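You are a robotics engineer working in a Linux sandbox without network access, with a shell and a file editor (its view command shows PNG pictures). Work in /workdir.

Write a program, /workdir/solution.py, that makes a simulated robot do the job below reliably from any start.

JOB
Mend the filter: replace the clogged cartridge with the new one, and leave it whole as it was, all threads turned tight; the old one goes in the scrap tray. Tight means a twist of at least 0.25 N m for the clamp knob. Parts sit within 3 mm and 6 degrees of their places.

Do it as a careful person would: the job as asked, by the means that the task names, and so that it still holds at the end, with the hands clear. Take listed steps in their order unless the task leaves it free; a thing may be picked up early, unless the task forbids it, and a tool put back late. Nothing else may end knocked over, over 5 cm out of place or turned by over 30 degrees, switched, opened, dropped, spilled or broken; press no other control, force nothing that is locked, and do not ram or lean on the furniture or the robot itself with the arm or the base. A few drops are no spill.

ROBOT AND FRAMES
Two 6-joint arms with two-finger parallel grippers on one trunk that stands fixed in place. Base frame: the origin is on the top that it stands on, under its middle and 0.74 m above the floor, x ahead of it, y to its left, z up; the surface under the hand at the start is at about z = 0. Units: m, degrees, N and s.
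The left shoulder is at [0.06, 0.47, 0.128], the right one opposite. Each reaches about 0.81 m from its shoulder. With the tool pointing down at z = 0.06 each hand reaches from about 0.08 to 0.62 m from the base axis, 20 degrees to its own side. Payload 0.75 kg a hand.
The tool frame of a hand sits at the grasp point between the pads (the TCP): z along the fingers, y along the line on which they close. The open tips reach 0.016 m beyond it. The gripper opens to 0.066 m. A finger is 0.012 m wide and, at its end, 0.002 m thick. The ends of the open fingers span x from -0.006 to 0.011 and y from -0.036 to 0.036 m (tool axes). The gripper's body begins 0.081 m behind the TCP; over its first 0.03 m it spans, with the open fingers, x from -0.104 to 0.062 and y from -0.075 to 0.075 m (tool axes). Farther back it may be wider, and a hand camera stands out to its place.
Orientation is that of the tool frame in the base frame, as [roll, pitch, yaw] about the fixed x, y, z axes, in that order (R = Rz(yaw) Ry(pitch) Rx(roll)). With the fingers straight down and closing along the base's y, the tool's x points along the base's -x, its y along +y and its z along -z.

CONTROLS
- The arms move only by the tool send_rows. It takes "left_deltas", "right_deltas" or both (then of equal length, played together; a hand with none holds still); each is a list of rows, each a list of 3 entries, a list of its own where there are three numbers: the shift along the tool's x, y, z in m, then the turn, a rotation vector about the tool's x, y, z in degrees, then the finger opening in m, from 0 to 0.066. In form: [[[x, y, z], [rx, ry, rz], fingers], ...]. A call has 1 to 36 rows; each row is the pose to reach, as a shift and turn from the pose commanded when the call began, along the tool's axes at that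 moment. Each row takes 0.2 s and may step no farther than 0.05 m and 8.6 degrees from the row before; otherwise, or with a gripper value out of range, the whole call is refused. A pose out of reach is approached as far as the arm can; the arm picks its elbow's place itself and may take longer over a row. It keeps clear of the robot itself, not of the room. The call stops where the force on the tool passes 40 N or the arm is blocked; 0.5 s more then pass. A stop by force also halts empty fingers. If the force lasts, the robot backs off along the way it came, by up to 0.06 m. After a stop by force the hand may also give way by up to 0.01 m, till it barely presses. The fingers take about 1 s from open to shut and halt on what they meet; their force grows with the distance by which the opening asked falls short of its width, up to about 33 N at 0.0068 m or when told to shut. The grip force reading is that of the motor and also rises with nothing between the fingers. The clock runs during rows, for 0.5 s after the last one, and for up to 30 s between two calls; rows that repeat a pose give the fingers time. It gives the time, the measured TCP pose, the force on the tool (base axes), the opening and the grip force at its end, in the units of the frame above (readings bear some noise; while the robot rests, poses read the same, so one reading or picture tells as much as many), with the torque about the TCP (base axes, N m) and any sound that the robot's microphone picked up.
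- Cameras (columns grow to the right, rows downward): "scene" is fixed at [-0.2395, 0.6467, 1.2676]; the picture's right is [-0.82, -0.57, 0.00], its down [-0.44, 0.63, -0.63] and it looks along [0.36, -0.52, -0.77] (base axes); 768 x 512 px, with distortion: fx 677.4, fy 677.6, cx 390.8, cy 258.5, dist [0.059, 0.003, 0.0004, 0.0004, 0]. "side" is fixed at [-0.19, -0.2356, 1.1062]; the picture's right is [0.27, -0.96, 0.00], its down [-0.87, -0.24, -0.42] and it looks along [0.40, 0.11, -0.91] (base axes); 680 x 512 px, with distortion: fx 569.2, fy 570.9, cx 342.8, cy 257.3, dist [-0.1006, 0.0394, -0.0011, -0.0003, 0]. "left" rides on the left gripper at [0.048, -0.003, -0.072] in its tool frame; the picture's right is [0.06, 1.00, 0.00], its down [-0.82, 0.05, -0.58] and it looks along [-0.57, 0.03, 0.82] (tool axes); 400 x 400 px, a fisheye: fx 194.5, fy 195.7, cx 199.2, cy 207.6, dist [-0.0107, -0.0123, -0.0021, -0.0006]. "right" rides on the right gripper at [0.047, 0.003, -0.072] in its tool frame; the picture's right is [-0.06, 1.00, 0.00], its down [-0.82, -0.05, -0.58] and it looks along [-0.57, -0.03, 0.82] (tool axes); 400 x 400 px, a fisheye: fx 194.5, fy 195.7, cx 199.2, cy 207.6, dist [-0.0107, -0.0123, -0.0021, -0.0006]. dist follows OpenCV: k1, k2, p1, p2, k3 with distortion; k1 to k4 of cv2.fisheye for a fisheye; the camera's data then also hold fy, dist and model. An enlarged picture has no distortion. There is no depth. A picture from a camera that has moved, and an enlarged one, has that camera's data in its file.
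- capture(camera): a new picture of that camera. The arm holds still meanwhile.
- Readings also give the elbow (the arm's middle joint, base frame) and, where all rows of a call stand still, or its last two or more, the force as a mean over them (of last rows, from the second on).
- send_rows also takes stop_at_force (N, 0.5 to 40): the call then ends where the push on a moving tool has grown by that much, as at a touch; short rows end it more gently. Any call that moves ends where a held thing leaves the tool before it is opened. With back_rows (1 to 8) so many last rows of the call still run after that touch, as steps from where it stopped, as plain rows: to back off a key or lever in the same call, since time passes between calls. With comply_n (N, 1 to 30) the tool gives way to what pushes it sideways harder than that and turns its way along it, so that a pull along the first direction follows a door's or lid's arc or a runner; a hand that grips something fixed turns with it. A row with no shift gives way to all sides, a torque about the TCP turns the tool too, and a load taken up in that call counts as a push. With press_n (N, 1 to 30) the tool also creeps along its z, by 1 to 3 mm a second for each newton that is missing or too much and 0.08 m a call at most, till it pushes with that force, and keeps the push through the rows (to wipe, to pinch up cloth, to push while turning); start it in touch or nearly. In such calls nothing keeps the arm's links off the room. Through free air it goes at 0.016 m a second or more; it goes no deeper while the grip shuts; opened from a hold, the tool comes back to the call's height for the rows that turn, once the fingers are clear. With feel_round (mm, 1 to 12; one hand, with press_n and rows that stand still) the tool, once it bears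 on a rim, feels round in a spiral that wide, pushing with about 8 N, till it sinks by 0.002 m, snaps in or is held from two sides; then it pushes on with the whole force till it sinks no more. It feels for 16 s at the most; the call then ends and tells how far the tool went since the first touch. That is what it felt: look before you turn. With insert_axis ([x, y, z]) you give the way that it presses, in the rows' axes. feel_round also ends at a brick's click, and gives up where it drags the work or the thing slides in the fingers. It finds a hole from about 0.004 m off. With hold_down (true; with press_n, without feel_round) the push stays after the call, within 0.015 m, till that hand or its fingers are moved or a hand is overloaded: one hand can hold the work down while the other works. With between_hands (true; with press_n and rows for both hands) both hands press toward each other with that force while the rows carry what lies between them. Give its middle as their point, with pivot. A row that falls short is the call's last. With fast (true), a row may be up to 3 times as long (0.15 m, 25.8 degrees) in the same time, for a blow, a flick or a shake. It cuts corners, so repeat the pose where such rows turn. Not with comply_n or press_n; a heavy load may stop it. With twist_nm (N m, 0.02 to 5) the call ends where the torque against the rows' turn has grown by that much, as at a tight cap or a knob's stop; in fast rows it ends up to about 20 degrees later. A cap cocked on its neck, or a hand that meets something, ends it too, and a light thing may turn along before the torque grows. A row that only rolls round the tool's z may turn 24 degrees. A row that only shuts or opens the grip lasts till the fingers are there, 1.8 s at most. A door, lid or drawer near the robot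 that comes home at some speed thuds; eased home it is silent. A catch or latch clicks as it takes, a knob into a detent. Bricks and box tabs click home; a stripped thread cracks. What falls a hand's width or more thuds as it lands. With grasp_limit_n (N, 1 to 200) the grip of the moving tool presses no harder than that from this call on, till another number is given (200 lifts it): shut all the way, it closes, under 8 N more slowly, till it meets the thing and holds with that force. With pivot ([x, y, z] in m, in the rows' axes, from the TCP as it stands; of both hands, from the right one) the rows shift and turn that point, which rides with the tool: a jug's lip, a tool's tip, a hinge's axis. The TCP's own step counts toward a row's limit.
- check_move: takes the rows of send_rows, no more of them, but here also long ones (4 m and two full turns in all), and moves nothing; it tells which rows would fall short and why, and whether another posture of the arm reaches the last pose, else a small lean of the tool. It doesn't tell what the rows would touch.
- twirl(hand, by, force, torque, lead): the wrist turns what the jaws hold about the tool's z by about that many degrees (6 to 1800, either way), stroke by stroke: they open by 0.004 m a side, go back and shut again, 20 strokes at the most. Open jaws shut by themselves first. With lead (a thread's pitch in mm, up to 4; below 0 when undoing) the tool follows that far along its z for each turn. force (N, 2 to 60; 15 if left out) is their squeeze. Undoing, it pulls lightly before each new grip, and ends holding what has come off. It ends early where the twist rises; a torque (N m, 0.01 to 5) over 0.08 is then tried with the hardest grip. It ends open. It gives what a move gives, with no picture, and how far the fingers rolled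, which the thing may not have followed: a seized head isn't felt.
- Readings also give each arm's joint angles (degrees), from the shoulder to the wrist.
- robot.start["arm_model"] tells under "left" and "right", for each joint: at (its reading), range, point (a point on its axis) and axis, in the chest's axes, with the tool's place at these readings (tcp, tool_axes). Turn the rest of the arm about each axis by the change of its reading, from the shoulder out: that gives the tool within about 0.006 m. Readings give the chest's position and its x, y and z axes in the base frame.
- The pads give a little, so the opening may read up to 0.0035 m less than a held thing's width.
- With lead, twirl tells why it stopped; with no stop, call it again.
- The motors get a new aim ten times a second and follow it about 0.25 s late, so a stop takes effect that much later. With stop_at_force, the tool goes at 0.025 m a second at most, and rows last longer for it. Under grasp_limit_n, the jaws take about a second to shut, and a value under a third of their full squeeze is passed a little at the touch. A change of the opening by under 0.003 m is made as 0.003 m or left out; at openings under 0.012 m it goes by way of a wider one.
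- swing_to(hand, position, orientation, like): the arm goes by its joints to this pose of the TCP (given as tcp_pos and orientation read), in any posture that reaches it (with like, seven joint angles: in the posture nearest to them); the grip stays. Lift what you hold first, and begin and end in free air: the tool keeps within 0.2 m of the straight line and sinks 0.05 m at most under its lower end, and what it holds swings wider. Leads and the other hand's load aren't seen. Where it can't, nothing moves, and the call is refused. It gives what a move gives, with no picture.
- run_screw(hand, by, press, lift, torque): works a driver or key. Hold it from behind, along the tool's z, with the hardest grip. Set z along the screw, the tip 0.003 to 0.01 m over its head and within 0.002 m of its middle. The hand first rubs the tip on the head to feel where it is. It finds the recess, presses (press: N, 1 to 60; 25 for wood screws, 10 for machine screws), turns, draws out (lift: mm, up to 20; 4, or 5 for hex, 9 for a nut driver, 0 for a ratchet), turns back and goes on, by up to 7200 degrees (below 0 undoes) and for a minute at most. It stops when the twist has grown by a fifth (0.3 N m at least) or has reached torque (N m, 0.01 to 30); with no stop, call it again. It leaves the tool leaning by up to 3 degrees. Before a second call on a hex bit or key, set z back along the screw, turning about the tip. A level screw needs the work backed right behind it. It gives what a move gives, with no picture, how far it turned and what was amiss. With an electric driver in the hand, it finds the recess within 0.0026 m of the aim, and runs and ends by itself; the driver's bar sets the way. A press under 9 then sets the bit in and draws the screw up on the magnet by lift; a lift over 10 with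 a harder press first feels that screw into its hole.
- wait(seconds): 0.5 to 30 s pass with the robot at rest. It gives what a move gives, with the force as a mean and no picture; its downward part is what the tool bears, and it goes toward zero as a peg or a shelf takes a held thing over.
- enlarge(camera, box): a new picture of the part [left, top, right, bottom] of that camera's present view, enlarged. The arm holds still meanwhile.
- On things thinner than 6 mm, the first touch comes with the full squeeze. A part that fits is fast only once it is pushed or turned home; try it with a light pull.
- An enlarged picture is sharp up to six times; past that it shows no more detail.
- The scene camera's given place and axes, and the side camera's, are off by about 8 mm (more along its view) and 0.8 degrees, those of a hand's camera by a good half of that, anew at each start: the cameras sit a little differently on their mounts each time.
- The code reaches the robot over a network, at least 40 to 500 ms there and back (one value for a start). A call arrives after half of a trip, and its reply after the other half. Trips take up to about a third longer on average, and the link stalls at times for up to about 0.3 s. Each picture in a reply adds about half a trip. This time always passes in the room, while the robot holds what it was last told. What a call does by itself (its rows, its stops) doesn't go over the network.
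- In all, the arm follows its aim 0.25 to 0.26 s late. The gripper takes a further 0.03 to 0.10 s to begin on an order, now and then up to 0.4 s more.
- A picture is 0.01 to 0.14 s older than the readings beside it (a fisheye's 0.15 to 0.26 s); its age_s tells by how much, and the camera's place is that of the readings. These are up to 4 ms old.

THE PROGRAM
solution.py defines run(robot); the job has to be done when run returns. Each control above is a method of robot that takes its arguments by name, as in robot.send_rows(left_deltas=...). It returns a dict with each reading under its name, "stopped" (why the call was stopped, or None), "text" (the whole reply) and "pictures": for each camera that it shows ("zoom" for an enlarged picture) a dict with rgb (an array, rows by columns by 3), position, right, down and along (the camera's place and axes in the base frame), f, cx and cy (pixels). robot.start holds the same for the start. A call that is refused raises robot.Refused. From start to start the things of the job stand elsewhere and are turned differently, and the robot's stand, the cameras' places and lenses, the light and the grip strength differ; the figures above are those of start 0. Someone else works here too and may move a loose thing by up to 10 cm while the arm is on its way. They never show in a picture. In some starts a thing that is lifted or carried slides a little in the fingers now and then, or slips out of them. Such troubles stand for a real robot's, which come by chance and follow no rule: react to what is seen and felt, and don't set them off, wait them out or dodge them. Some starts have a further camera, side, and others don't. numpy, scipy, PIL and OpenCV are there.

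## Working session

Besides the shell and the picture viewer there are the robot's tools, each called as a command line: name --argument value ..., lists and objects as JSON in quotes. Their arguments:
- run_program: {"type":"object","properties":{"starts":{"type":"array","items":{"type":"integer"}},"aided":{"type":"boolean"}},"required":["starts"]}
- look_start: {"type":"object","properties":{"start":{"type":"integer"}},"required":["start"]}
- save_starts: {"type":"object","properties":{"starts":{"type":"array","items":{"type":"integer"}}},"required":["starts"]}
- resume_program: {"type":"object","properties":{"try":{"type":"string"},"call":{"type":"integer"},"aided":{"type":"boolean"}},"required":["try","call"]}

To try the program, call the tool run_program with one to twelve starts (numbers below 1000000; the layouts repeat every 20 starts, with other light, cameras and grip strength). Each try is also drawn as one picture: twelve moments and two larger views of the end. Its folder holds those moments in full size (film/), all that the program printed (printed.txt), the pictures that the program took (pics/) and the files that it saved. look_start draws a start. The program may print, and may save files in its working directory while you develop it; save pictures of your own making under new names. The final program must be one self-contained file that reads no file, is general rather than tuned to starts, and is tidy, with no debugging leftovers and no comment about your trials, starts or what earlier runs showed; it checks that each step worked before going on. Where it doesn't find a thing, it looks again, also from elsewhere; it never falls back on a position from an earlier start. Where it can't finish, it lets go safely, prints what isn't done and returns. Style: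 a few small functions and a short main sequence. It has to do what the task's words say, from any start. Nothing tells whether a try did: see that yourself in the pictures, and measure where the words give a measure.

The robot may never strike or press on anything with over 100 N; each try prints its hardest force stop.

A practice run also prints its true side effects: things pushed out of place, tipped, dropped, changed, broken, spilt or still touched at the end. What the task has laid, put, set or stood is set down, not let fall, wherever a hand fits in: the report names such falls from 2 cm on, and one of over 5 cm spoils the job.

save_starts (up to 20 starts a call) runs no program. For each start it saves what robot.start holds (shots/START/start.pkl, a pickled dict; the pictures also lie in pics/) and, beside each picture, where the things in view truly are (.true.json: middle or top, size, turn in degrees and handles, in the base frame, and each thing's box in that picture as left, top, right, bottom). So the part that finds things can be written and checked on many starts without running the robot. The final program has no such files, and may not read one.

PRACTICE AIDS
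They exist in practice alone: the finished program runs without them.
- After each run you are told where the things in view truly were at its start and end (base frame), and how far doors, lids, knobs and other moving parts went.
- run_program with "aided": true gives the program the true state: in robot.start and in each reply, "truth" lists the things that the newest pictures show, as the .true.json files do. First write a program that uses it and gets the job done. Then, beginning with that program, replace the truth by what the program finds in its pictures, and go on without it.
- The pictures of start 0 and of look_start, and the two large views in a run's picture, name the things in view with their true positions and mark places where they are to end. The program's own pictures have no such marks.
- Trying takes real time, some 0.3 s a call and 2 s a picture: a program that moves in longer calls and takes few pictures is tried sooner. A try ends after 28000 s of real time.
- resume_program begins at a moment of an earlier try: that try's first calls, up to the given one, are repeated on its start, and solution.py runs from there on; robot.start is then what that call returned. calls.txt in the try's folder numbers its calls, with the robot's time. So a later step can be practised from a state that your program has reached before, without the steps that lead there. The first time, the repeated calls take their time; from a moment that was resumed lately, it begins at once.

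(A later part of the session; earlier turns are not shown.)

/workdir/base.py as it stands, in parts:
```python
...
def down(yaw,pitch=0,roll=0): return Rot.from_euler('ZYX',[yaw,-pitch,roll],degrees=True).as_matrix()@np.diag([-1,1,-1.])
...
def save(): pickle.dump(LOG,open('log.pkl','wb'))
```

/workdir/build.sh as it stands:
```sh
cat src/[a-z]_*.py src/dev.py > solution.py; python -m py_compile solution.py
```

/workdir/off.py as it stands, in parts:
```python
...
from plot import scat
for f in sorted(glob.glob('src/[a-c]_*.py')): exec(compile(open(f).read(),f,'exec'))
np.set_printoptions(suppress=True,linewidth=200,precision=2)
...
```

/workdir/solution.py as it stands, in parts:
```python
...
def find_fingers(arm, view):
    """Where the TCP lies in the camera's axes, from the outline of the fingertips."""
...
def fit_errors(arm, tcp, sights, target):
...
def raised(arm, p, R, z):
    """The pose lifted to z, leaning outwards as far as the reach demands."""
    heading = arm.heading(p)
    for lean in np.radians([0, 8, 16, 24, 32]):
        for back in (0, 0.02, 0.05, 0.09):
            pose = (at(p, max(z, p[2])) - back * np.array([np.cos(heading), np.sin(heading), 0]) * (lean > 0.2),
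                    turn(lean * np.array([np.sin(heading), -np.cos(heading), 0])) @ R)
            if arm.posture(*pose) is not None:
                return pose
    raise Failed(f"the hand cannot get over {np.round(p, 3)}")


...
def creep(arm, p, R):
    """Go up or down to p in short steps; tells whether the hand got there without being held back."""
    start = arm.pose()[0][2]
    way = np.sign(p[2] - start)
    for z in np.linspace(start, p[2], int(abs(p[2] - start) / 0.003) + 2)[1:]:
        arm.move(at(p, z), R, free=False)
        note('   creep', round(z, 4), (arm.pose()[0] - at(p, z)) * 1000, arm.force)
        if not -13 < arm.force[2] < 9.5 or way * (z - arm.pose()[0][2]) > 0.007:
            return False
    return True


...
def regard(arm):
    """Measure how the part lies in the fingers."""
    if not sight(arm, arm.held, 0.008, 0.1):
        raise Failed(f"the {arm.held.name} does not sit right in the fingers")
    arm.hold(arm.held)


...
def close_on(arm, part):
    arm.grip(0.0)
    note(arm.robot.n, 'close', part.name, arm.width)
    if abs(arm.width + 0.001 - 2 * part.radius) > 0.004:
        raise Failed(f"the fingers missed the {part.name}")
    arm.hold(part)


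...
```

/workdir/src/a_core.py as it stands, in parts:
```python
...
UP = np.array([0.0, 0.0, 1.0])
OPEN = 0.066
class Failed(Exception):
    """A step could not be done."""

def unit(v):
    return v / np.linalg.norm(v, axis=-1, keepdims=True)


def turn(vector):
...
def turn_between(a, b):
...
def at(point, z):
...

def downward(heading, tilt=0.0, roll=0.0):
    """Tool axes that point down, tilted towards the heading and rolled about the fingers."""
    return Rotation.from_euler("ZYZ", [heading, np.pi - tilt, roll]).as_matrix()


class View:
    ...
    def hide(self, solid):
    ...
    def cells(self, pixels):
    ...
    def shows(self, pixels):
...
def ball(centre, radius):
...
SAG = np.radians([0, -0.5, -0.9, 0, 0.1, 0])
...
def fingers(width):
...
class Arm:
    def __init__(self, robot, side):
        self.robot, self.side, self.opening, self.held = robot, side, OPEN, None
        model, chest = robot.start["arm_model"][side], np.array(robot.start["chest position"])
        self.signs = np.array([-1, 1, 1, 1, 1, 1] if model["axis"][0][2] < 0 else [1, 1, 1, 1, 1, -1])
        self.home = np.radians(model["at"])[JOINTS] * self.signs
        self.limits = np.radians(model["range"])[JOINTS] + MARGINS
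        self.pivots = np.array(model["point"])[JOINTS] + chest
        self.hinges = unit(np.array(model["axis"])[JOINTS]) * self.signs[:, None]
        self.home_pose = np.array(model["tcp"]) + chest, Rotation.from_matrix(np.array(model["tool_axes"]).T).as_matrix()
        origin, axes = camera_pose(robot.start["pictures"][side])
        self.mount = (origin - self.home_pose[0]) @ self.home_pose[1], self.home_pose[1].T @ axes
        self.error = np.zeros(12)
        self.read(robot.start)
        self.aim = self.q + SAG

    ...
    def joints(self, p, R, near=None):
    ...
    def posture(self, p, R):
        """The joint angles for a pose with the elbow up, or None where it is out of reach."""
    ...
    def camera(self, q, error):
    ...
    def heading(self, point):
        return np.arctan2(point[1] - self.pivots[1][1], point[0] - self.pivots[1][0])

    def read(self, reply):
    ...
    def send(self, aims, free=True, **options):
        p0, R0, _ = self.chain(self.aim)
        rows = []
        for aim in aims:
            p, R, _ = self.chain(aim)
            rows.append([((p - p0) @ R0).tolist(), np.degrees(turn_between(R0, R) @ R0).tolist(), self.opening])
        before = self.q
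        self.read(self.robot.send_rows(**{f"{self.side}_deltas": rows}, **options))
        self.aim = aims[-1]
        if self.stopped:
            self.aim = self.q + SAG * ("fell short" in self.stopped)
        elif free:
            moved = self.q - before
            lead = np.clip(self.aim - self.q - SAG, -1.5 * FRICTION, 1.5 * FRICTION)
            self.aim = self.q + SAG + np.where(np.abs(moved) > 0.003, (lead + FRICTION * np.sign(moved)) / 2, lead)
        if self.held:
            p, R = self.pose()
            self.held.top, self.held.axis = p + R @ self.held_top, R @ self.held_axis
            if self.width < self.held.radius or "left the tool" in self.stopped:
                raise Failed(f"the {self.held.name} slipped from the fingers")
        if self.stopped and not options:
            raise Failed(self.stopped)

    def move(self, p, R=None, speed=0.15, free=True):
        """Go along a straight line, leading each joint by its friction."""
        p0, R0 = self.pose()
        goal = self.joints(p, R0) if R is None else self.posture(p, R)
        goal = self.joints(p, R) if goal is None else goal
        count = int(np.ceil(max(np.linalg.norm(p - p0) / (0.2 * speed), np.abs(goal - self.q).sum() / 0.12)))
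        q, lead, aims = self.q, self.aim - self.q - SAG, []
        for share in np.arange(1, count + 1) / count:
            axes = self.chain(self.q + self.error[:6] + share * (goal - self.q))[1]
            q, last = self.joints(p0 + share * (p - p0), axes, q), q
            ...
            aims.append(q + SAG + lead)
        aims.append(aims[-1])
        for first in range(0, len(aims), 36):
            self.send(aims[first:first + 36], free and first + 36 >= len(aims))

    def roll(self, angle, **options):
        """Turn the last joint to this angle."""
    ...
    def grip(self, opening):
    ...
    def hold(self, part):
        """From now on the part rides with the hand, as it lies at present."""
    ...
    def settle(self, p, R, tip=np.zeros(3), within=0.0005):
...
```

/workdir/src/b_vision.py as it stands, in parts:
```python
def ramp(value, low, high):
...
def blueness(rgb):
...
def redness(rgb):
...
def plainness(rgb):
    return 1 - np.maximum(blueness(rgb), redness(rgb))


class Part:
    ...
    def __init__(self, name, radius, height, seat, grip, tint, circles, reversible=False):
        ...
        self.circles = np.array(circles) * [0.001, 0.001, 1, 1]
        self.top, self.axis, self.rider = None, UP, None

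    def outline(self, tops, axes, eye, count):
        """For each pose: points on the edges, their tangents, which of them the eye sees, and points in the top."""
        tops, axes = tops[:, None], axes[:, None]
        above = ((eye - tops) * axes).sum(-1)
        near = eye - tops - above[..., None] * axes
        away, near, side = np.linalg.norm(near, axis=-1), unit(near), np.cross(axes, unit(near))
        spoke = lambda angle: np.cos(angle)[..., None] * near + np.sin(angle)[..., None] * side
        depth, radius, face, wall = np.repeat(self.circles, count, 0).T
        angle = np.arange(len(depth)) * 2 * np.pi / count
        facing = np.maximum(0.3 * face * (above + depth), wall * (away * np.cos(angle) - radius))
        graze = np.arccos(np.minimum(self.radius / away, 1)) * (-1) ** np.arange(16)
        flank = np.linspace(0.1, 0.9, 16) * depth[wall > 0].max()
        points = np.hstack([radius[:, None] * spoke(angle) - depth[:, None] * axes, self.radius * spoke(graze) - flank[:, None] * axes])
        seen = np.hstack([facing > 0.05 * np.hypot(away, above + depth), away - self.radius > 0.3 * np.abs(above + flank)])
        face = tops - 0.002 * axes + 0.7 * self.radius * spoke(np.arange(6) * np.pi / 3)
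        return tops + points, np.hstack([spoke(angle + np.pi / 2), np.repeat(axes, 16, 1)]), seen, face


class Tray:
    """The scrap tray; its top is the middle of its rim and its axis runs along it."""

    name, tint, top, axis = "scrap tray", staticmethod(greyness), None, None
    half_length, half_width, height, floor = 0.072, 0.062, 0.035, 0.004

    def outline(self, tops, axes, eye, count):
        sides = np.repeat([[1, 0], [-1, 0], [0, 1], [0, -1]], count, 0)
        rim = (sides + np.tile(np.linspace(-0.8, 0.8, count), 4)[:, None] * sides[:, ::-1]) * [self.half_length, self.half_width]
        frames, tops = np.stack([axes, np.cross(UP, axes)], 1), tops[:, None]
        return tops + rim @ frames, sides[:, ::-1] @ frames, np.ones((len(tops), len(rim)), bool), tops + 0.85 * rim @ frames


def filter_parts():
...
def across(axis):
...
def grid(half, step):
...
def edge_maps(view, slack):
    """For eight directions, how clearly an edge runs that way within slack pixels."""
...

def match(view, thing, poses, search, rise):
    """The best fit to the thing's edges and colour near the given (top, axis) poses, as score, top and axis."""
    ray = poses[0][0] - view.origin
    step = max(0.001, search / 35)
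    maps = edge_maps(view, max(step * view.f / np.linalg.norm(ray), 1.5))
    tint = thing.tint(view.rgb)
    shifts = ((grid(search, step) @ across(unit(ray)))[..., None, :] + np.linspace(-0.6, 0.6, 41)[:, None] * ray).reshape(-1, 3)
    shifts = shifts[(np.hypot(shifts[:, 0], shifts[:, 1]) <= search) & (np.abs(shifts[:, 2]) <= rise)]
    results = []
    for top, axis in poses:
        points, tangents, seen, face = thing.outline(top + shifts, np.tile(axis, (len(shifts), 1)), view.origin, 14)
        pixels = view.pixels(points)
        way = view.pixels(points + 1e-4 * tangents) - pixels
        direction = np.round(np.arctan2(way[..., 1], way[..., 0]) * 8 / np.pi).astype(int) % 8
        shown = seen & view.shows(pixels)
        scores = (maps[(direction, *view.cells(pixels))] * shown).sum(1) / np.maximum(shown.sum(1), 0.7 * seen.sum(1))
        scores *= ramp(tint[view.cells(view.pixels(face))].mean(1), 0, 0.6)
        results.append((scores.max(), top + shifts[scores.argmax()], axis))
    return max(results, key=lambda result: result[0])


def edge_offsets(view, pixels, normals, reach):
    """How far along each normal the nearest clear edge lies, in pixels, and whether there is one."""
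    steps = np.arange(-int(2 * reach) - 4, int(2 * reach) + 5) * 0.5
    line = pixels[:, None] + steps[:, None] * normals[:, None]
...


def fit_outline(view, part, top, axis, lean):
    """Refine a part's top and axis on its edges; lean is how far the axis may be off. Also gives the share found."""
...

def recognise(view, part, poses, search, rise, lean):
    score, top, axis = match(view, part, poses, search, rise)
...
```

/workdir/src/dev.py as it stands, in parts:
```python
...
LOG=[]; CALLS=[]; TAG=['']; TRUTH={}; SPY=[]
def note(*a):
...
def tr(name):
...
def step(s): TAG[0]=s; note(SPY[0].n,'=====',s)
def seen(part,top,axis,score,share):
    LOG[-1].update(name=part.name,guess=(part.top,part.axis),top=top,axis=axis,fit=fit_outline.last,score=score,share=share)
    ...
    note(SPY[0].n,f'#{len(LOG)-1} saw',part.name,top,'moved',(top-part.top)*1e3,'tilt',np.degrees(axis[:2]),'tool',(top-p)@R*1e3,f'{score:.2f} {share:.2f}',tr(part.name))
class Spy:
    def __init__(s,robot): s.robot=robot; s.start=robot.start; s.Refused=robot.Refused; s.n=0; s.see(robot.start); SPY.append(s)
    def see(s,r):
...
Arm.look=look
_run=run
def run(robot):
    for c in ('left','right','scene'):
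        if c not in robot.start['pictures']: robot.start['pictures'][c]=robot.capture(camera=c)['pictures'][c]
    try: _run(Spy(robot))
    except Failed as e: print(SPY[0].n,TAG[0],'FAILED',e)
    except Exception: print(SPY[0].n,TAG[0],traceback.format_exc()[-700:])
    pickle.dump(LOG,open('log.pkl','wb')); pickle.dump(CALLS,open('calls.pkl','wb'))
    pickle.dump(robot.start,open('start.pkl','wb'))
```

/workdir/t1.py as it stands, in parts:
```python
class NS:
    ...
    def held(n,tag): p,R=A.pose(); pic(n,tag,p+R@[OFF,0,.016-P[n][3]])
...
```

View /workdir/v/a.png

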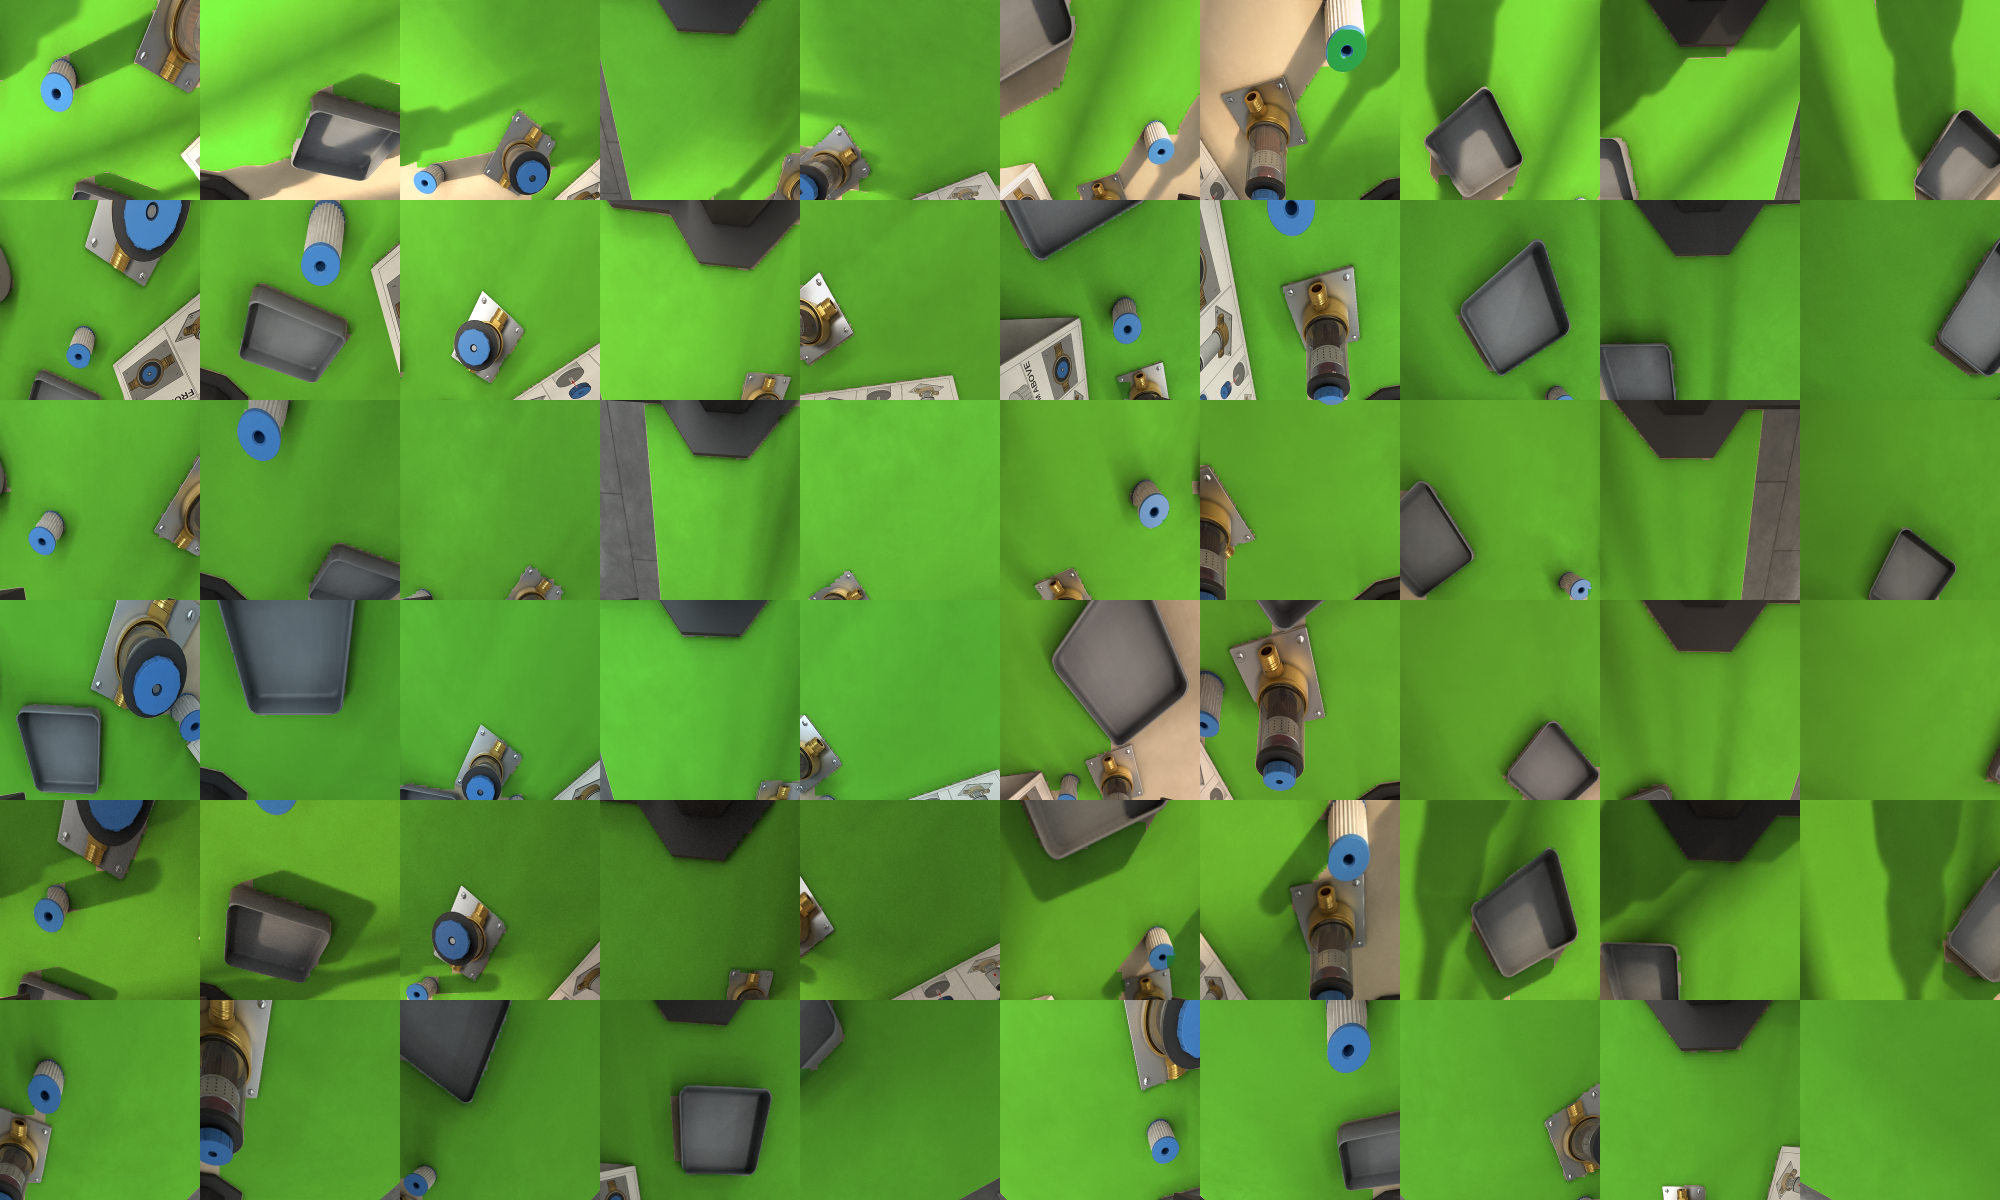

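```bash
cd /workdir && python - <<'E'
s=open('src/a_core.py').read()
s=s.replace('''def downward(''','''def level(heading):
    return np.array([np.cos(heading), np.sin(heading), 0.0])


def apart(a, b):
    return np.hypot((a - b)[..., 0], (a - b)[..., 1])


def bend(a, b):
    """The least turn that takes direction a to direction b."""
    return Rotation.align_vectors([b], [a])[0].as_matrix()


def downward(''')
s=s.replace('''        self.error = np.zeros(12)
''','''        self.shoulder, self.error = self.pivots[1], np.zeros(12)
''')
s=s.replace("np.arctan2(point[1] - self.pivots[1][1], point[0] - self.pivots[1][0])","np.arctan2(point[1] - self.shoulder[1], point[0] - self.shoulder[0])")
s=s.replace('''        if self.held:
            p, R = self.pose()
            self.held.top, self.held.axis = p + R @ self.held_top, R @ self.held_axis
            if self.width < self.held.radius or "left the tool" in self.stopped:
                raise Failed(f"the {self.held.name} slipped from the fingers")
''','''        if self.held:
            part, (p, R) = self.held, self.pose()
            part.put(p + R @ self.held_top, R @ self.held_axis)
            if self.width < part.radius or "left the tool" in self.stopped:
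                self.held = None
                raise Failed(f"the {part.name} slipped from the fingers")
''')
s=s.replace("def move(self, p, R=None, speed=0.15, free=True):","def move(self, p, R, speed=0.15, free=True, **options):")
s=s.replace("goal = self.joints(p, R0) if R is None else self.posture(p, R)","goal = self.posture(p, R)").replace("p0, R0 = self.pose()\n        goal","p0 = self.pose()[0]\n        goal")
s=s.replace("free and first + 36 >= len(aims))","free and first + 36 >= len(aims), **options)")
s=s.replace("count = int(np.ceil(max(np.linalg.norm(p - p0) / (0.2 * speed), np.abs(goal - self.q).sum() / 0.12)))","count = int(max(np.linalg.norm(p - p0) / (0.2 * speed), np.abs(goal - self.q).sum() / 0.12)) + 1")
open('src/a_core.py','w').write(s)

s=open('src/b_vision.py').read()
s=s.replace('''    return 1 - np.maximum(blueness(rgb), redness(rgb))''','''    brass = ramp((rgb[..., 1] - rgb[..., 2]) / (rgb[..., 1] + rgb[..., 2] + 20), 0.22, 0.32)
    return 1 - np.max([blueness(rgb), redness(rgb), brass], 0)''')
s=s.replace('''        self.top, self.axis, self.rider = None, UP, None
''','''        self.top, self.axis, self.rider = None, UP, None

    def put(self, top, axis):
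        self.top, self.middle, self.axis = top, top - 0.5 * self.height * axis, axis
        if self.rider:
            self.rider.put(top + self.rider.height * axis, axis)

    def resting(self, spot, axis):
        """Where the top is when the part rests on the spot with this axis."""
        return spot + UP * (0.5 * self.height if abs(axis[2]) > 0.7 else self.radius) + 0.5 * self.height * axis

    def stances(self, spot):
        axes = [UP] + [-UP] * (not self.reversible) + [level(a) for a in np.radians(range(0, 360, 10))]
        return [(self.resting(spot, axis), axis) for axis in axes]

    def solid(self):
        rim = self.top + self.radius * np.array([level(a)[:2] for a in np.radians(range(0, 360, 20))]) @ across(self.axis)
        return np.vstack([rim, rim - self.height * self.axis] + ([self.rider.solid()] if self.rider else []))
''')
s=s.replace('''    name, tint, top, axis = "scrap tray", staticmethod(greyness), None, None
    half_length, half_width, height, floor = 0.072, 0.062, 0.035, 0.004
''','''    name, tint, top, axis = "scrap tray", staticmethod(greyness), None, None
    half_length, half_width, radius, height, floor = 0.072, 0.062, 0.085, 0.035, 0.004

    def stances(self, spot):
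        return [(at(spot, self.height), level(a)) for a in np.radians(range(0, 180, 6))]

    def surrounds(self, points):
        local = (points - self.top) @ np.array([self.axis, np.cross(UP, self.axis)]).T
        return np.all(np.abs(local) < [self.half_length + 0.002, self.half_width + 0.002])
''')
a=s.index("def match("); b=s.index("def edge_offsets")
s=s[:a]+'''def match(view, thing, poses, search, rise):
    """The best fit to the thing's edges and colour near any of the (top, axis) poses, as score, top and axis."""
    ray = poses[0][0] - view.origin
    step, scale = max(0.001, search / 40), view.f / np.linalg.norm(ray)
    maps, tint = edge_maps(view, max(step * scale, 1.5)), thing.tint(view.rgb)
    likely = ndimage.maximum_filter(tint * maps.max(0) > 0.4, int(2 * thing.radius * scale) + 1)
    shifts = ((grid(search, step) @ across(unit(ray)))[..., None, :] + np.linspace(-0.6, 0.6, 41)[:, None] * ray).reshape(-1, 3)
    shifts = shifts[(apart(shifts, 0) <= search) & (np.abs(shifts[:, 2]) <= rise)]
    best = (0, *poses[0])
    for top, axis in poses:
        tops = top + shifts[likely[view.cells(view.pixels(top + shifts))]]
        points, tangents, seen, face = thing.outline(tops, np.tile(axis, (len(tops), 1)), view.origin, 14)
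        pixels = view.pixels(points)
        way = view.pixels(points + 1e-4 * tangents) - pixels
        direction = np.round(np.arctan2(way[..., 1], way[..., 0]) * 8 / np.pi).astype(int) % 8
        shown = seen & view.shows(pixels)
        scores = (maps[(direction, *view.cells(pixels))] * shown).sum(1) / np.maximum(shown.sum(1), 0.7 * seen.sum(1))
        scores *= ramp(tint[view.cells(view.pixels(face))].mean(1), 0, 0.6)
        if scores.max(initial=0) > best[0]:
            best = scores.max(), tops[scores.argmax()], axis
    return best


'''+s[b:]
a=s.index("def recognise(")
s=s[:a]+'''def recognise(view, part, poses, search, lean=0.02, rise=0.015):
    """Look for the part near any of the poses and put it where it is; tells whether it was seen."""
    score, rough, axis = match(view, part, poses, search, rise)
    if abs(axis[2]) < 0.7:
        score, rough, axis = match(view, part, [(rough, turn(a * UP) @ axis) for a in np.radians(range(-12, 13, 3))], 0.008, 0.008)
    fits = [fit_outline(view, part, rough + depth * (rough - view.origin), axis, lean) for depth in (-0.04, -0.02, 0, 0.02, 0.04)]
    share, top, axis, fit_outline.last = max(fits, key=lambda fit: fit[0])
    seen(part, top, axis, score, share, poses, search)
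    if score < 0.5 or share < 0.6 or not any(abs(top[2] - t[2]) < rise + 0.005 and axis @ a > 0.9 for t, a in poses):
        return False
    part.put(top, axis)
    return True


def recognise_tray(view, tray, poses, search):
    score, top, axis = match(view, tray, poses, search, 0.012)
    note('tray', score, top, axis)
    if score > 0.7:
        tray.top, tray.axis = at(top, tray.height), axis
    return score > 0.7


class Table:
    """A map of the table top: room is the distance to the border of what was seen bare, below zero outside it."""

    def __init__(self):
        self.cells = grid(0.8, 0.005) @ np.eye(2, 3)
        self.room = np.full(self.cells.shape[:2], -1.0)

    def add(self, view):
        detail = np.abs(ndimage.gaussian_laplace(np.log(view.rgb.mean(-1) + 15), 1.3))
        regions, _ = ndimage.label(ndimage.minimum_filter(detail < max(0.015, 7 * np.median(detail)), 15))
        widest = ndimage.maximum_filter(regions == np.bincount(regions.ravel(), minlength=2)[1:].argmax() + 1, 19)
        pixels = view.pixels(self.cells)
        bare = (self.room > 0) | (widest[view.cells(pixels)] & view.shows(pixels))
        bare = ndimage.binary_closing(bare, iterations=2)
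        self.room = 0.005 * (ndimage.distance_transform_edt(bare) - ndimage.distance_transform_edt(~bare))

    def heights(self, points):
        """How high things may stand under the points, if they rise steeply from the bare table."""
        room = ndimage.map_coordinates(self.room, (points - self.cells[0, 0])[:, :2].T / 0.005, order=1, mode="nearest")
        return np.clip(-1.6 * room, 0, 0.27)
'''
open('src/b_vision.py','w').write(s)
E
cat > src/d_hand.py <<'E'


ROD_TIP, CLEAR = 0.149, 0.17
BODY = np.mgrid[-0.104:0.062:9j, -0.075:0.075:9j, -0.081:-0.141:3j].reshape(3, -1).T


def leant(arm, point, R, degrees):
    return turn(np.radians(degrees) * level(arm.heading(point) - np.pi / 2)) @ R


def raised(arm, p, R, z):
    """The pose lifted to z, leaning outwards as far as the reach demands."""
    for lean in (0, 8, 16, 24, 32):
        for back in (0, 0.02, 0.05, 0.09):
            pose = at(p, max(z, p[2])) - back * level(arm.heading(p)) * (lean > 10), leant(arm, p, R, lean)
            if arm.posture(*pose) is not None:
                return pose
    raise Failed(f"the hand cannot get over {np.round(p, 3)}")


def travel(arm, p, R):
    """Go to the pose over the top of everything and round the mast."""
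    now, axes = arm.pose()
    if apart(p, now) > 0.035 or np.linalg.norm(turn_between(axes, R)) > 0.2:
        high = CLEAR + (max(arm.held.height - arm.held.grip, 0.03) if arm.held else 0.02)
        if now[2] < high - 0.012:
            arm.move(*raised(arm, now, axes, min(now[2] + 0.04, high - 0.005)), speed=0.08)
            arm.move(*raised(arm, now, axes, high))
        way = np.linspace(at(now, 0), at(p, 0), 9)
        nearest = apart(way, 0).argmin()
        if 0 < nearest < 8 and apart(way[nearest], 0) < 0.15:
            arm.move(*raised(arm, 0.18 * unit(way[nearest]), axes, max(high, min(now[2], p[2]))))
        arm.move(*raised(arm, p, R, high))
        if p[2] >= high:
            return
    arm.move(p, R)


def creep(arm, p, R):
    """Go up or down to p in short steps; tells whether the hand got there without being held back."""
    start = arm.pose()[0][2]
    way = np.sign(p[2] - start)
    for z in np.linspace(start, p[2], int(abs(p[2] - start) / 0.003) + 2)[1:]:
        arm.move(at(p, z), R, free=False)
        note('   creep', round(z, 4), (arm.pose()[0] - at(p, z)) * 1000, arm.force)
        if not -13 < arm.force[2] < 9.5 or way * (z - arm.pose()[0][2]) > 0.007:
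            return False
    return True


def lookout(arm, point):
    """A pose high up and clear of the mast from which the hand camera sees the point."""
    heading, distance = arm.heading(point), apart(point, arm.shoulder) + 0.04
    for reach in np.linspace(np.clip(distance, 0.22, 0.42), 0.22, 10):
        p = at(arm.shoulder + reach * level(heading), 0.305)
        if apart(p, np.array([-0.06, 0, 0])) > 0.2:
            return p, downward(heading, max(np.arctan2(distance - reach, 0.37 - point[2]), 0))


def sight(arm, part, search, lean=0.02):
    """Look closely round where the part is thought to be, and correct that; tells whether it is there."""
    rider, pose = part.rider, (part.top, part.axis)
    view = arm.look(np.vstack([ball(point, 0.7 * search) for point in part.solid()]))
    if not rider:
        return recognise(view, part, [pose], search, lean)
    if not recognise(view, rider, [(rider.top, rider.axis)], search, lean):
        return False
    foot = rider.top - rider.height * rider.axis
    view.hide(rider.solid())
    return recognise(view, part, [(foot, rider.axis)], 0.006, 0.01, 0.004) and apart(foot, part.top) < 0.0022


def regard(arm):
    """Measure how the part lies in the fingers."""
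    if not sight(arm, arm.held, 0.01, 0.1):
        raise Failed(f"the {arm.held.name} does not sit right in the fingers")
    arm.hold(arm.held)


def carrying(arm, top, axis, R):
    """The pose nearest to R in which the held part has this top and axis."""
    R = bend(R @ arm.held_axis, axis) @ R
    return top - R @ arm.held_top, R


def gripping(part, R):
    """The pose near R that grips the part: near the top if it is upright, else in the middle."""
    if part.axis[2] > 0.998:
        return part.top - part.grip * UP, R
    R = bend(R[:, 1], R[:, 1] - (R[:, 1] @ part.axis) * part.axis) @ R
    p = part.top - part.grip * part.axis if part.axis[2] > 0.7 else part.middle - R @ [0.003, 0, 0.008]
    lowest = (p + np.vstack(fingers(OPEN)) @ R.T)[:, 2].min()
    return p + max(part.solid()[:, 2].min() + 0.002 - lowest, 0) * UP, R


def grips(arm, part, to_turn):
    """Groups of grips in order of choice. The slanted ones allow a quarter turn before the part is set down."""
    if abs(part.axis[2]) > 0.7:
        yaws = arm.heading(part.middle) + np.radians(range(0, 360, 30))
    else:
        yaws = np.arctan2(-part.axis[1], -part.axis[0]) + np.array([0, np.pi])
    if to_turn:
        towards_foot = [yaw for yaw in yaws if part.reversible or level(yaw) @ part.axis < 0.7]
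        yield [gripping(part, downward(yaw, *np.radians(slant))) for yaw in towards_foot for slant in ((51, 0), (39, 180))]
    for lean in (0, 15, 30, 45):
        hands = [leant(arm, part.middle, downward(yaw), lean) for yaw in yaws]
        yield [gripping(part, R) for R in hands if lean == 0 or abs(R[:, 1] @ part.axis) < 0.1]


def placings(arm, spots):
    """Groups of poses that set the held part down, upright if the grip allows it, else lying across the arm."""
    for stance in (UP, None, -UP):
        for spot in spots:
            hands = [downward(arm.heading(spot) + yaw) for yaw in np.radians(range(0, 360, 15))]
            axes = [level(arm.heading(spot) + side) for side in np.radians([-110, -70, 70, 110])] if stance is None else [stance]
            poses = [carrying(arm, arm.held.resting(spot, axis), axis, R) for R in hands for axis in axes]
            yield [(p, R) for p, R in poses if R[2, 2] < -0.55 and (stance is UP or abs(R[2, 1]) < 0.15)]


def close_on(arm, part):
    arm.grip(0.0)
    note(arm.robot.n, 'close', part.name, arm.width)
    if abs(arm.width + 0.001 - 2 * part.radius) > 0.004:
        raise Failed(f"the fingers missed the {part.name}")
    arm.hold(part)


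def let_go(arm):
    p, R = arm.pose()
    arm.send([arm.q + SAG], free=False)
    arm.grip(min(arm.width + 0.022, OPEN))
    arm.move(p - 0.04 * R[:, 2], R, speed=0.05)


def lower(arm, floor=0.0):
    """Set the held part down squarely on what is right below it."""
    part = arm.held
    axis = UP * np.sign(part.axis[2]) if abs(part.axis[2]) > 0.7 else unit(at(part.axis, 0))
    top = part.resting(at(part.middle, floor), axis)
    p, R = carrying(arm, top, axis, arm.pose()[1])
    arm.move(p + 0.009 * UP, R, speed=0.05)
    creep(arm, p - 0.012 * UP, R)
    note(arm.robot.n, 'down', part.name, (part.top - top) * 1000)
    let_go(arm)
    part.put(at(part.top, top[2]), axis)


def calibrate(arm, part, height):
    """Find the offsets of the joints and of the hand camera from views of the fingers and of a part of known height."""
    heading, views, sights, guess, axis = arm.heading(part.top), [], [], at(part.top, height), part.axis
    part.put(guess, axis)
    arm.opening = OPEN
    for swing in (0.15 * np.sign(heading), 0):
        travel(arm, at(arm.shoulder + 0.26 * level(heading + swing), 0.3), downward(heading + swing))
        p, R = arm.pose()
        views.append(arm.look(p + np.array([[0, -0.046, -0.005], [0, 0.046, -0.005], [0.01, 0, 0.025]]) @ R.T))
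    views[0].rgb = np.maximum(views[0].rgb, views[1].rgb)
    tcp = find_fingers(arm, views[0])
    for *angles, aside, z in [(0, 0, 0, 0, 254), (0, 0, 0, 0, 229), (0, 0, 45, 0, 204), (0, 0, -45, 0, 204), (15, 0, 0, 0, 214),
                              (-15, 0, 0, 0, 214), (0, 15, 0, 0, 214), (0, -15, 0, 0, 214), (0, 0, 0, 40, 194), (0, 0, 0, 0, 184)]:
        hands = [leant(arm, guess, downward(heading), lean) @ turn(np.radians(angles)) for lean in (0, 10, 20, 30, 40)]
        poses = [(part.top - R @ [0.001 * aside, 0, 0.001 * z - height], R) for R in hands]
        for p, R in [pose for pose in poses if arm.posture(*pose) is not None][:1]:
            arm.move(p, R)
            if sight(arm, part, 0.025 if sights else 0.045, 0.05):
                origin, axes = arm.camera(arm.q, arm.error)
                sights.append((arm.q, (part.top - origin) @ axes))
                top, worst = fit_errors(arm, tcp, sights, guess)
                part.put(top, axis)
    note('cal', len(sights), part.top, worst if sights else 0, np.degrees(arm.error[:6]), arm.error[6:9] * 1e3)
    if len(sights) < 7 or worst > 6:
        arm.error = np.zeros(12)
        raise Failed(f"the {part.name} was not seen well enough")
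E
cat > src/e_job.py <<'E'


STROKE = np.radians(135)


class Bench:
    """The two arms and what is known of the things on the table."""

    def __init__(self, robot):
        self.arms = [Arm(robot, "left"), Arm(robot, "right")]
        self.arm = self.worker = self.arms[0]
        self.parts = self.knob, self.bowl, self.ring, self.hood, self.old, self.new = filter_parts()
        self.tray, self.table, self.rod, self.tight = Tray(), Table(), None, True

    def use(self, arm):
        if arm is not self.arm:
            travel(self.arm, *self.arm.home_pose)
        self.arm = arm

    def nearest(self, point):
        return min(self.arms, key=lambda arm: apart(point, arm.shoulder))

    def overlook(self, point, size):
        travel(self.arm, *lookout(self.arm, point))
        view = self.arm.look(ball(point, size))
        if self.arm.held:
            view.hide(self.arm.held.solid())
        elif self.arm.error.any() and size > 0.1:
            self.table.add(view)
        return view

    def tiles(self, around, span, size):
        points = around + sorted(grid(span, 1.1 * size).reshape(-1, 2) @ np.eye(2, 3), key=np.linalg.norm)
        return [point for point in points if -0.2 < point[0] < 0.55 and 0.1 < apart(point, self.arm.shoulder) < 0.8
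                and self.arm.posture(*lookout(self.arm, point)) is not None]

    def search(self, thing, around, stances, span=0.36):
        """Look over the table outwards from around, with one hand and then with the other."""
        size = 0.38 * (0.375 - around[2])
        others = [part for part in self.parts if part.top is not None and thing not in (part, self.ring)]
        for arm in [self.arm] + [arm for arm in self.arms if arm is not self.arm and not self.arm.held]:
            self.use(arm)
            for tile in self.tiles(around, span, size):
                view = self.overlook(tile, size)
                for part in others:
                    view.hide(part.solid())
                if (recognise_tray if thing is self.tray else recognise)(view, thing, stances(at(tile, 0)), size):
                    return
        raise Missing(f"the {thing.name} is nowhere to be seen")

    def find(self, part, around):
        """Find a part that has fallen or been moved."""
        if apart(around, self.rod) < 0.1:
            view = self.overlook(at(self.rod, part.seat), 0.07)
            if part is self.hood:
                view.hide(self.ring.solid())
            if recognise(view, part, [(at(self.rod, part.seat), UP), (self.rod, UP)], 0.012):
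                return
        on_hood = lambda spot: [(at(spot, self.hood.height + part.height), UP)] * (part is self.ring)
        self.search(part, at(around, 0.02), lambda spot: part.stances(spot) + on_hood(spot))

    def find_tray(self, around):
        self.search(self.tray, at(around, self.tray.height), self.tray.stances)

    def obstacles(self, but):
        """Upright cylinders (x, y, top, radius) round everything except the part and the map's unknown ground."""
        fixed = [(0, 0, 0.09, 0.045), (0, 0, 0.2, 0.02), (-0.08, 0, 1, 0.05), (*self.rod, 0.005), (*self.rod[:2], 0.035, 0.06)]
        fixed += [(*arm.shoulder, 0.07) for arm in self.arms] + ([] if self.tray.top is None else [(*self.tray.top, self.tray.radius)])
        loose = [part for part in self.parts if part.top is not None and part not in (but, but.rider)]
        return np.array(fixed + [(*end[:2], part.solid()[:, 2].max(), part.radius)
                                 for part in loose for end in (part.top, part.middle, 2 * part.middle - part.top)])

    def choose(self, part, groups):
        """The best pose of the first group that has one clear of things; failing that, the clearest in reach."""
        hand, obstacles, rated = np.vstack([BODY, *fingers(OPEN)]), self.obstacles(part), []
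        for group in groups:
            for p, R in group:
                q, points, body = self.arm.posture(p, R), (p + hand @ R.T)[:, None], p + BODY @ R.T
                if q is not None and self.arm.posture(p + 0.04 * UP, R) is not None:
                    gaps = np.maximum(apart(points, obstacles[:, :3]) - obstacles[:, 3], points[..., 2] - obstacles[:, 2])
                    room = min(gaps.min(), (body[:, 2] - self.table.heights(body)).min(), 0.02)
                    rated.append((room > 0.005, room - 0.003 * np.abs(q[[3, 5]]).sum(), p, R))
            if any(clear for clear, *_ in rated):
                break
        if not rated:
            raise Failed(f"the hand cannot get at the {part.name}")
        best = max(rated, key=lambda entry: entry[:2])
        note('choose', best[0], best[1], best[2], np.degrees(self.arm.posture(*best[2:])))
        return max(rated, key=lambda entry: entry[:2])[2:]

    def free_spots(self, part, arms):
        """Bare places that these arms reach, the roomiest and handiest first."""
        bare = self.table.room > part.radius + 0.01
        spots, obstacles = self.table.cells[bare], self.obstacles(part)
        reach = np.array([apart(spots, arm.shoulder) for arm in arms])
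        gaps = apart(spots[:, None], obstacles[:, :3]) - obstacles[:, 3]
        merit = (np.minimum(self.table.room[bare], 0.08) + (gaps - np.where(obstacles[:, 2] > 0.1, 0.11, 0.06)).min(1).clip(None, 0)
                 - 0.3 * (reach - 0.4).clip(0).max(0) - 0.05 * apart(spots, self.rod))
        merit[(reach.min(0) < 0.22) | (reach.max(0) > 0.57) | (gaps.min(1) < part.radius + 0.015)] = -np.inf
        chosen = []
        while merit.max(initial=-np.inf) > -np.inf and len(chosen) < 8:
            chosen.append(spots[merit.argmax()])
            merit[apart(spots, chosen[-1]) < 0.05] = -np.inf
        return chosen

    def on_rod(self, part):
        return apart(part.top, self.rod) < 0.008 and part.axis[2] > 0.9

    def aside(self, part):
        return part is self.hood.rider or (apart(part.solid(), self.rod).min() > 0.045 and part.solid()[:, 2].min() < 0.014)

    def seated(self, part):
        return self.on_rod(part) and abs(part.top[2] - part.seat) < 0.0035 and (self.tight or part is not self.knob)

    def scrapped(self, part):
        return self.tray.surrounds(part.solid())


def survey(bench):
    """Find the filter, calibrate the arm next to it, and look over the table."""
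    knob, guess = bench.knob, np.array([0.2, 0.1, bench.knob.seat])
    for attempt in range(3):
        bench.search(knob, guess + 0.04 * attempt * level(attempt), lambda spot: [(at(spot, knob.seat), UP)], 0.3)
        knob.put(knob.top, UP)
        bench.worker = bench.nearest(knob.top)
        bench.use(bench.worker)
        with suppress(Failed):
            calibrate(bench.arm, knob, knob.seat)
            break
    else:
        raise Missing("the filter was not seen well enough")
    bench.rod, bench.hood.rider = at(knob.top, ROD_TIP), bench.ring
    for part in (knob, bench.bowl, bench.hood, bench.old):
        part.put(at(bench.rod, part.seat), UP)
    for tile in bench.tiles(at(0.7 * bench.rod + 0.3 * bench.arm.shoulder, 0), 0.17, 0.15):
        bench.overlook(tile, 0.15)
    bench.search(bench.new, np.array([0.2, 0, 0.04]), bench.new.stances)
    bench.find_tray(bench.rod * [1, -1.3, 0])


def grasp(bench, part, to_turn):
    """Go over the part, look until it is seen to keep its place, and grip it."""
    arm = bench.arm
    arm.opening = min(2 * part.radius + 0.025, OPEN)
    p, R = bench.choose(part, grips(arm, part, to_turn))
    back = R[:, 2] / -R[2, 2] * (part.solid()[:, 2].max() - p[2] + 0.038)
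    travel(arm, p - back, R)
    for look in range(4):
        if not sight(arm, part, 0.012 if look else 0.03):
            raise Failed(f"the {part.name} is not where it was")
        last, (p, R) = p, gripping(part, R)
        if look and np.linalg.norm(p - last) < 0.004:
            arm.move(p, R, speed=0.04)
            arm.settle(p, R, within=0.0007)
            return close_on(arm, part)
        arm.move(p - 0.8 * back, R, speed=0.05)
        arm.settle(p - 0.8 * back, R, within=0.001)
    raise Failed(f"the {part.name} does not keep still")


def regrip(bench, angle):
    arm, knob = bench.arm, bench.knob
    arm.grip(0.05)
    arm.roll(angle)
    arm.settle(at(bench.rod, knob.top[2] - knob.grip), downward(arm.heading(bench.rod), 0, -angle), within=0.0007)
    close_on(arm, knob)


def unscrew(bench):
    arm, knob, bench.tight = bench.arm, bench.knob, False
    for _ in range(16):
        regrip(bench, -STROKE)
        arm.roll(STROKE)
        regard(arm)
        note(arm.robot.n, 'stroke', knob.top, arm.moment)
        p, R = arm.pose()
        if knob.top[2] > knob.seat + 0.007 and creep(arm, p + 0.012 * UP, R):
            return
    raise Failed("the clamp knob does not come off")


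def screw_on(bench):
    """Turn the knob down stroke by stroke, and on in small steps until the twist is well over the idle one."""
    arm, idle = bench.arm, []
    for _ in range(16):
        arm.roll(-STROKE, twist_nm=0.25)
        if not arm.stopped:
            idle.append(arm.moment[2])
        for _ in range(10 if arm.stopped else 0):
            arm.roll(arm.aim[5] - 0.05)
            note('  twist', arm.moment[2], np.median(idle or 0.2))
            if arm.moment[2] > np.median(idle or 0.2) + 0.42:
                bench.tight = True
                return
        regard(arm)
        note(arm.robot.n, 'stroke', bench.knob.top, arm.moment, np.degrees(arm.q[5]))
        regrip(bench, STROKE)
    raise Failed("the clamp knob does not tighten")


def pick(bench, part, to_turn=False):
    """Take the part into the hand, off the rod if it is there."""
    arm = bench.arm
    if not arm.error.any():
        calibrate(arm, part, part.resting(np.zeros(3), part.axis)[2])
        bench.find_tray(bench.tray.top)
    grasp(bench, part, to_turn)
    if bench.on_rod(part):
        if part is bench.knob:
            unscrew(bench)
        p, R = arm.pose()
        free = p + (CLEAR + part.height - part.top[2]) * UP
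        if not creep(arm, p + 0.008 * UP, R):
            raise Failed(f"the {part.name} sticks on the rod")
        arm.move(free, R, speed=0.04, free=False)


def hover(bench, spots):
    p, R = bench.choose(bench.arm.held, placings(bench.arm, spots))
    travel(bench.arm, p + 0.04 * UP, R)


def set_down(bench, arms):
    hover(bench, bench.free_spots(bench.arm.held, arms))
    regard(bench.arm)
    lower(bench.arm)


def slide_on(bench, part, roll):
    """Bring the held part over the rod's tip, feeling round for it if need be, and down as far as it goes."""
    arm, rod = bench.arm, bench.rod
    mouth = 0.004 if part in (bench.bowl, bench.hood) else part.height
    p, R = carrying(arm, at(rod, CLEAR + part.height), UP, downward(arm.heading(rod), 0, roll))
    travel(arm, p, R)
    for k in range(9):
        regard(arm)
        p, R = carrying(arm, rod + mouth * UP + 0.001 * k ** 0.5 * level(2.4 * k), UP, R)
        arm.move(p + 0.005 * UP, R, speed=0.025, free=False, stop_at_force=14)
        arm.settle(p + 0.003 * UP, R, arm.held_top - mouth * arm.held_axis)
        creep(arm, p - 0.009 * UP, R)
        if part.top[2] < ROD_TIP + mouth - 0.004:
            seat = p + (part.seat - ROD_TIP - mouth) * UP
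            if part.top[2] > part.seat + 0.02:
                arm.move(seat + 0.008 * UP, R, speed=0.025, free=False, stop_at_force=12)
            creep(arm, seat - 0.012 * UP, R)
            note(arm.robot.n, 'slid', part.name, k, part.top - rod, part.top[2] - part.seat)
            return
        arm.move(arm.pose()[0] + 0.01 * UP, R, speed=0.03)
    raise Failed(f"the {part.name} does not go onto the rod")


def take(bench, part, arm, to_turn=False):
    """Have this arm pick the part, or else have the other one put it between the two; tells which."""
    reaches = apart(part.middle, arm.shoulder) < 0.62 or bench.nearest(part.middle) is arm
    bench.use(arm if reaches else bench.nearest(part.middle))
    pick(bench, part, to_turn and reaches)
    if not reaches:
        set_down(bench, bench.arms)
    return reaches


def put_aside(bench, part):
    if take(bench, part, bench.worker):
        set_down(bench, [bench.worker])


def put_on(bench, part):
    """One step towards having the part on the rod: clear it, stand it up, or fit it."""
    to_turn = part.axis[2] < 0.7
    if part is bench.hood and not bench.aside(bench.ring):
        persist(bench, bench.ring, put_aside, bench.aside)
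    elif take(bench, part, bench.worker, to_turn):
        if to_turn:
            return set_down(bench, [bench.worker])
        slide_on(bench, part, -STROKE * (part is bench.knob))
        if part is bench.knob:
            screw_on(bench)
        let_go(bench.arm)
        if not sight(bench.arm, part, 0.01):
            raise Failed(f"the {part.name} is not on its seat")


def put_in_tray(bench, part):
    tray = bench.tray
    if take(bench, part, bench.worker if apart(tray.top, bench.worker.shoulder) < 0.57 else bench.nearest(tray.top)):
        for _ in range(3):
            hover(bench, [at(tray.top, tray.floor)])
            regard(bench.arm)
            view = bench.arm.look(ball(tray.top, 0.1) * [1, 1, 0] + tray.height * UP)
            view.hide(part.solid())
            if recognise_tray(view, tray, [(tray.top, tray.axis)], 0.02):
                break
            bench.find_tray(tray.top)
        lower(bench.arm, tray.floor)
        bench.find_tray(tray.top)
        bench.find(part, part.middle)


def release(bench):
    """Free the hand, setting down what it still holds."""
    arm, part = bench.arm, bench.arm.held
    with suppress(Failed):
        if part and not (bench.on_rod(part) and part.top[2] - part.height < ROD_TIP):
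            hover(bench, bench.free_spots(part, [arm]))
    with suppress(Failed):
        if arm.held:
            p, R = arm.pose()
            creep(arm, p - (part.solid()[:, 2].min() + 0.01) * UP, R)
    arm.held = None
    with suppress(Failed):
        let_go(arm)


def refind(bench, part):
    hood, ring, around = bench.hood, bench.ring, part.middle
    if part.rider:
        hood.rider = hood.top = None
        bench.find(ring, around)
    bench.find(part, around)
    if part is hood and np.linalg.norm(ring.top - ring.height * UP - hood.top) < 0.008 and bench.on_rod(hood):
        hood.rider = ring


def persist(bench, part, act, done):
    """Act on the part until it is done, finding it anew after any mishap."""
    step(f'{act.__name__} {part.name}')
    trouble = "it does not stay in place"
    for _ in range(12):
        if done(part):
            return
        try:
            act(bench, part)
        except Failed as failure:
            trouble = failure
            mishap(failure)
            release(bench)
            refind(bench, part)
    raise Missing(f"gave up on the {part.name}: {trouble}")


def run(robot):
    bench = Bench(robot)
    undone = "the cartridge is not replaced"
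    try:
        survey(bench)
        for part in (bench.knob, bench.bowl, bench.hood, bench.ring, bench.old):
            persist(bench, part, put_aside, bench.aside)
        undone = "the filter is not put together again"
        for part in (bench.new, bench.hood, bench.ring, bench.bowl, bench.knob):
            persist(bench, part, put_on, bench.seated)
        undone = "the clogged cartridge is not in the scrap tray"
        persist(bench, bench.old, put_in_tray, bench.scrapped)
    except (Failed, Missing, robot.Refused) as failure:
        print(f"Not finished, {undone}: {failure}")
        release(bench)
    with suppress(Failed):
        travel(bench.arm, *bench.arm.home_pose)
E
python - <<'E'
s=open('/workdir/src/a_core.py').read()
s="from contextlib import suppress\n\n"+s.replace('''def unit(''','''class Missing(Exception):
    """The job cannot go on."""


def unit(''')
open('/workdir/src/a_core.py','w').write(s)
s=open('/workdir/src/dev.py').read()
a=s.index('def seen'); b=s.index('class Spy')
s=s[:a]+'''def mishap(e): print(SPY[0].n,TAG[0],'MISHAP',str(e)[:90]); note(SPY[0].n,'MISHAP',e)
def seen(part,top,axis,score,share,poses,search):
    LOG[-1].setdefault('fits',[]).append(dict(name=part.name,poses=poses,search=search,top=top,axis=axis,fit=fit_outline.last,score=score,share=share))
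    p,R=LOG[-1]['pose']
    note(SPY[0].n,f'#{len(LOG)-1} saw',part.name,top,'moved',(top-poses[0][0])*1e3,'axis',axis.round(2).tolist(),'tool',(top-p)@R*1e3,f'{score:.2f} {share:.2f}',tr(part.name))
'''+s[b:]
s=s.replace("_run=run\n","""_run=run
_init=Bench.__init__
def init(self,robot): _init(self,robot); SPY.append(self)
Bench.__init__=init
""").replace("    pickle.dump(LOG,","    if len(SPY)>1: np.save('room.npy',SPY[1].table.room.astype(np.float16))\n    note(SPY[0].n,'END',time.process_time())\n    pickle.dump(LOG,")
open('/workdir/src/dev.py','w').write(s)
s=open('/workdir/off.py').read()
s=s.replace("for f in sorted(glob.glob('src/[a-c]_*.py'))","SEEN=[]\ndef note(*a): pass\ndef seen(part,top,axis,score,share,*a): SEEN.append((score,share,top,axis))\nfor f in sorted(glob.glob('src/[a-e]_*.py'))")
open('/workdir/off.py','w').write(s)
E
sed -i 's/points, tangents, seen, face = /points, tangents, facing, face = /; s/shown = seen & view/shown = facing \& view/; s/0.7 \* seen.sum(1)/0.7 * facing.sum(1)/' src/b_vision.py; sh build.sh; wc -l solution.py
```

```text
1099 solution.py
```

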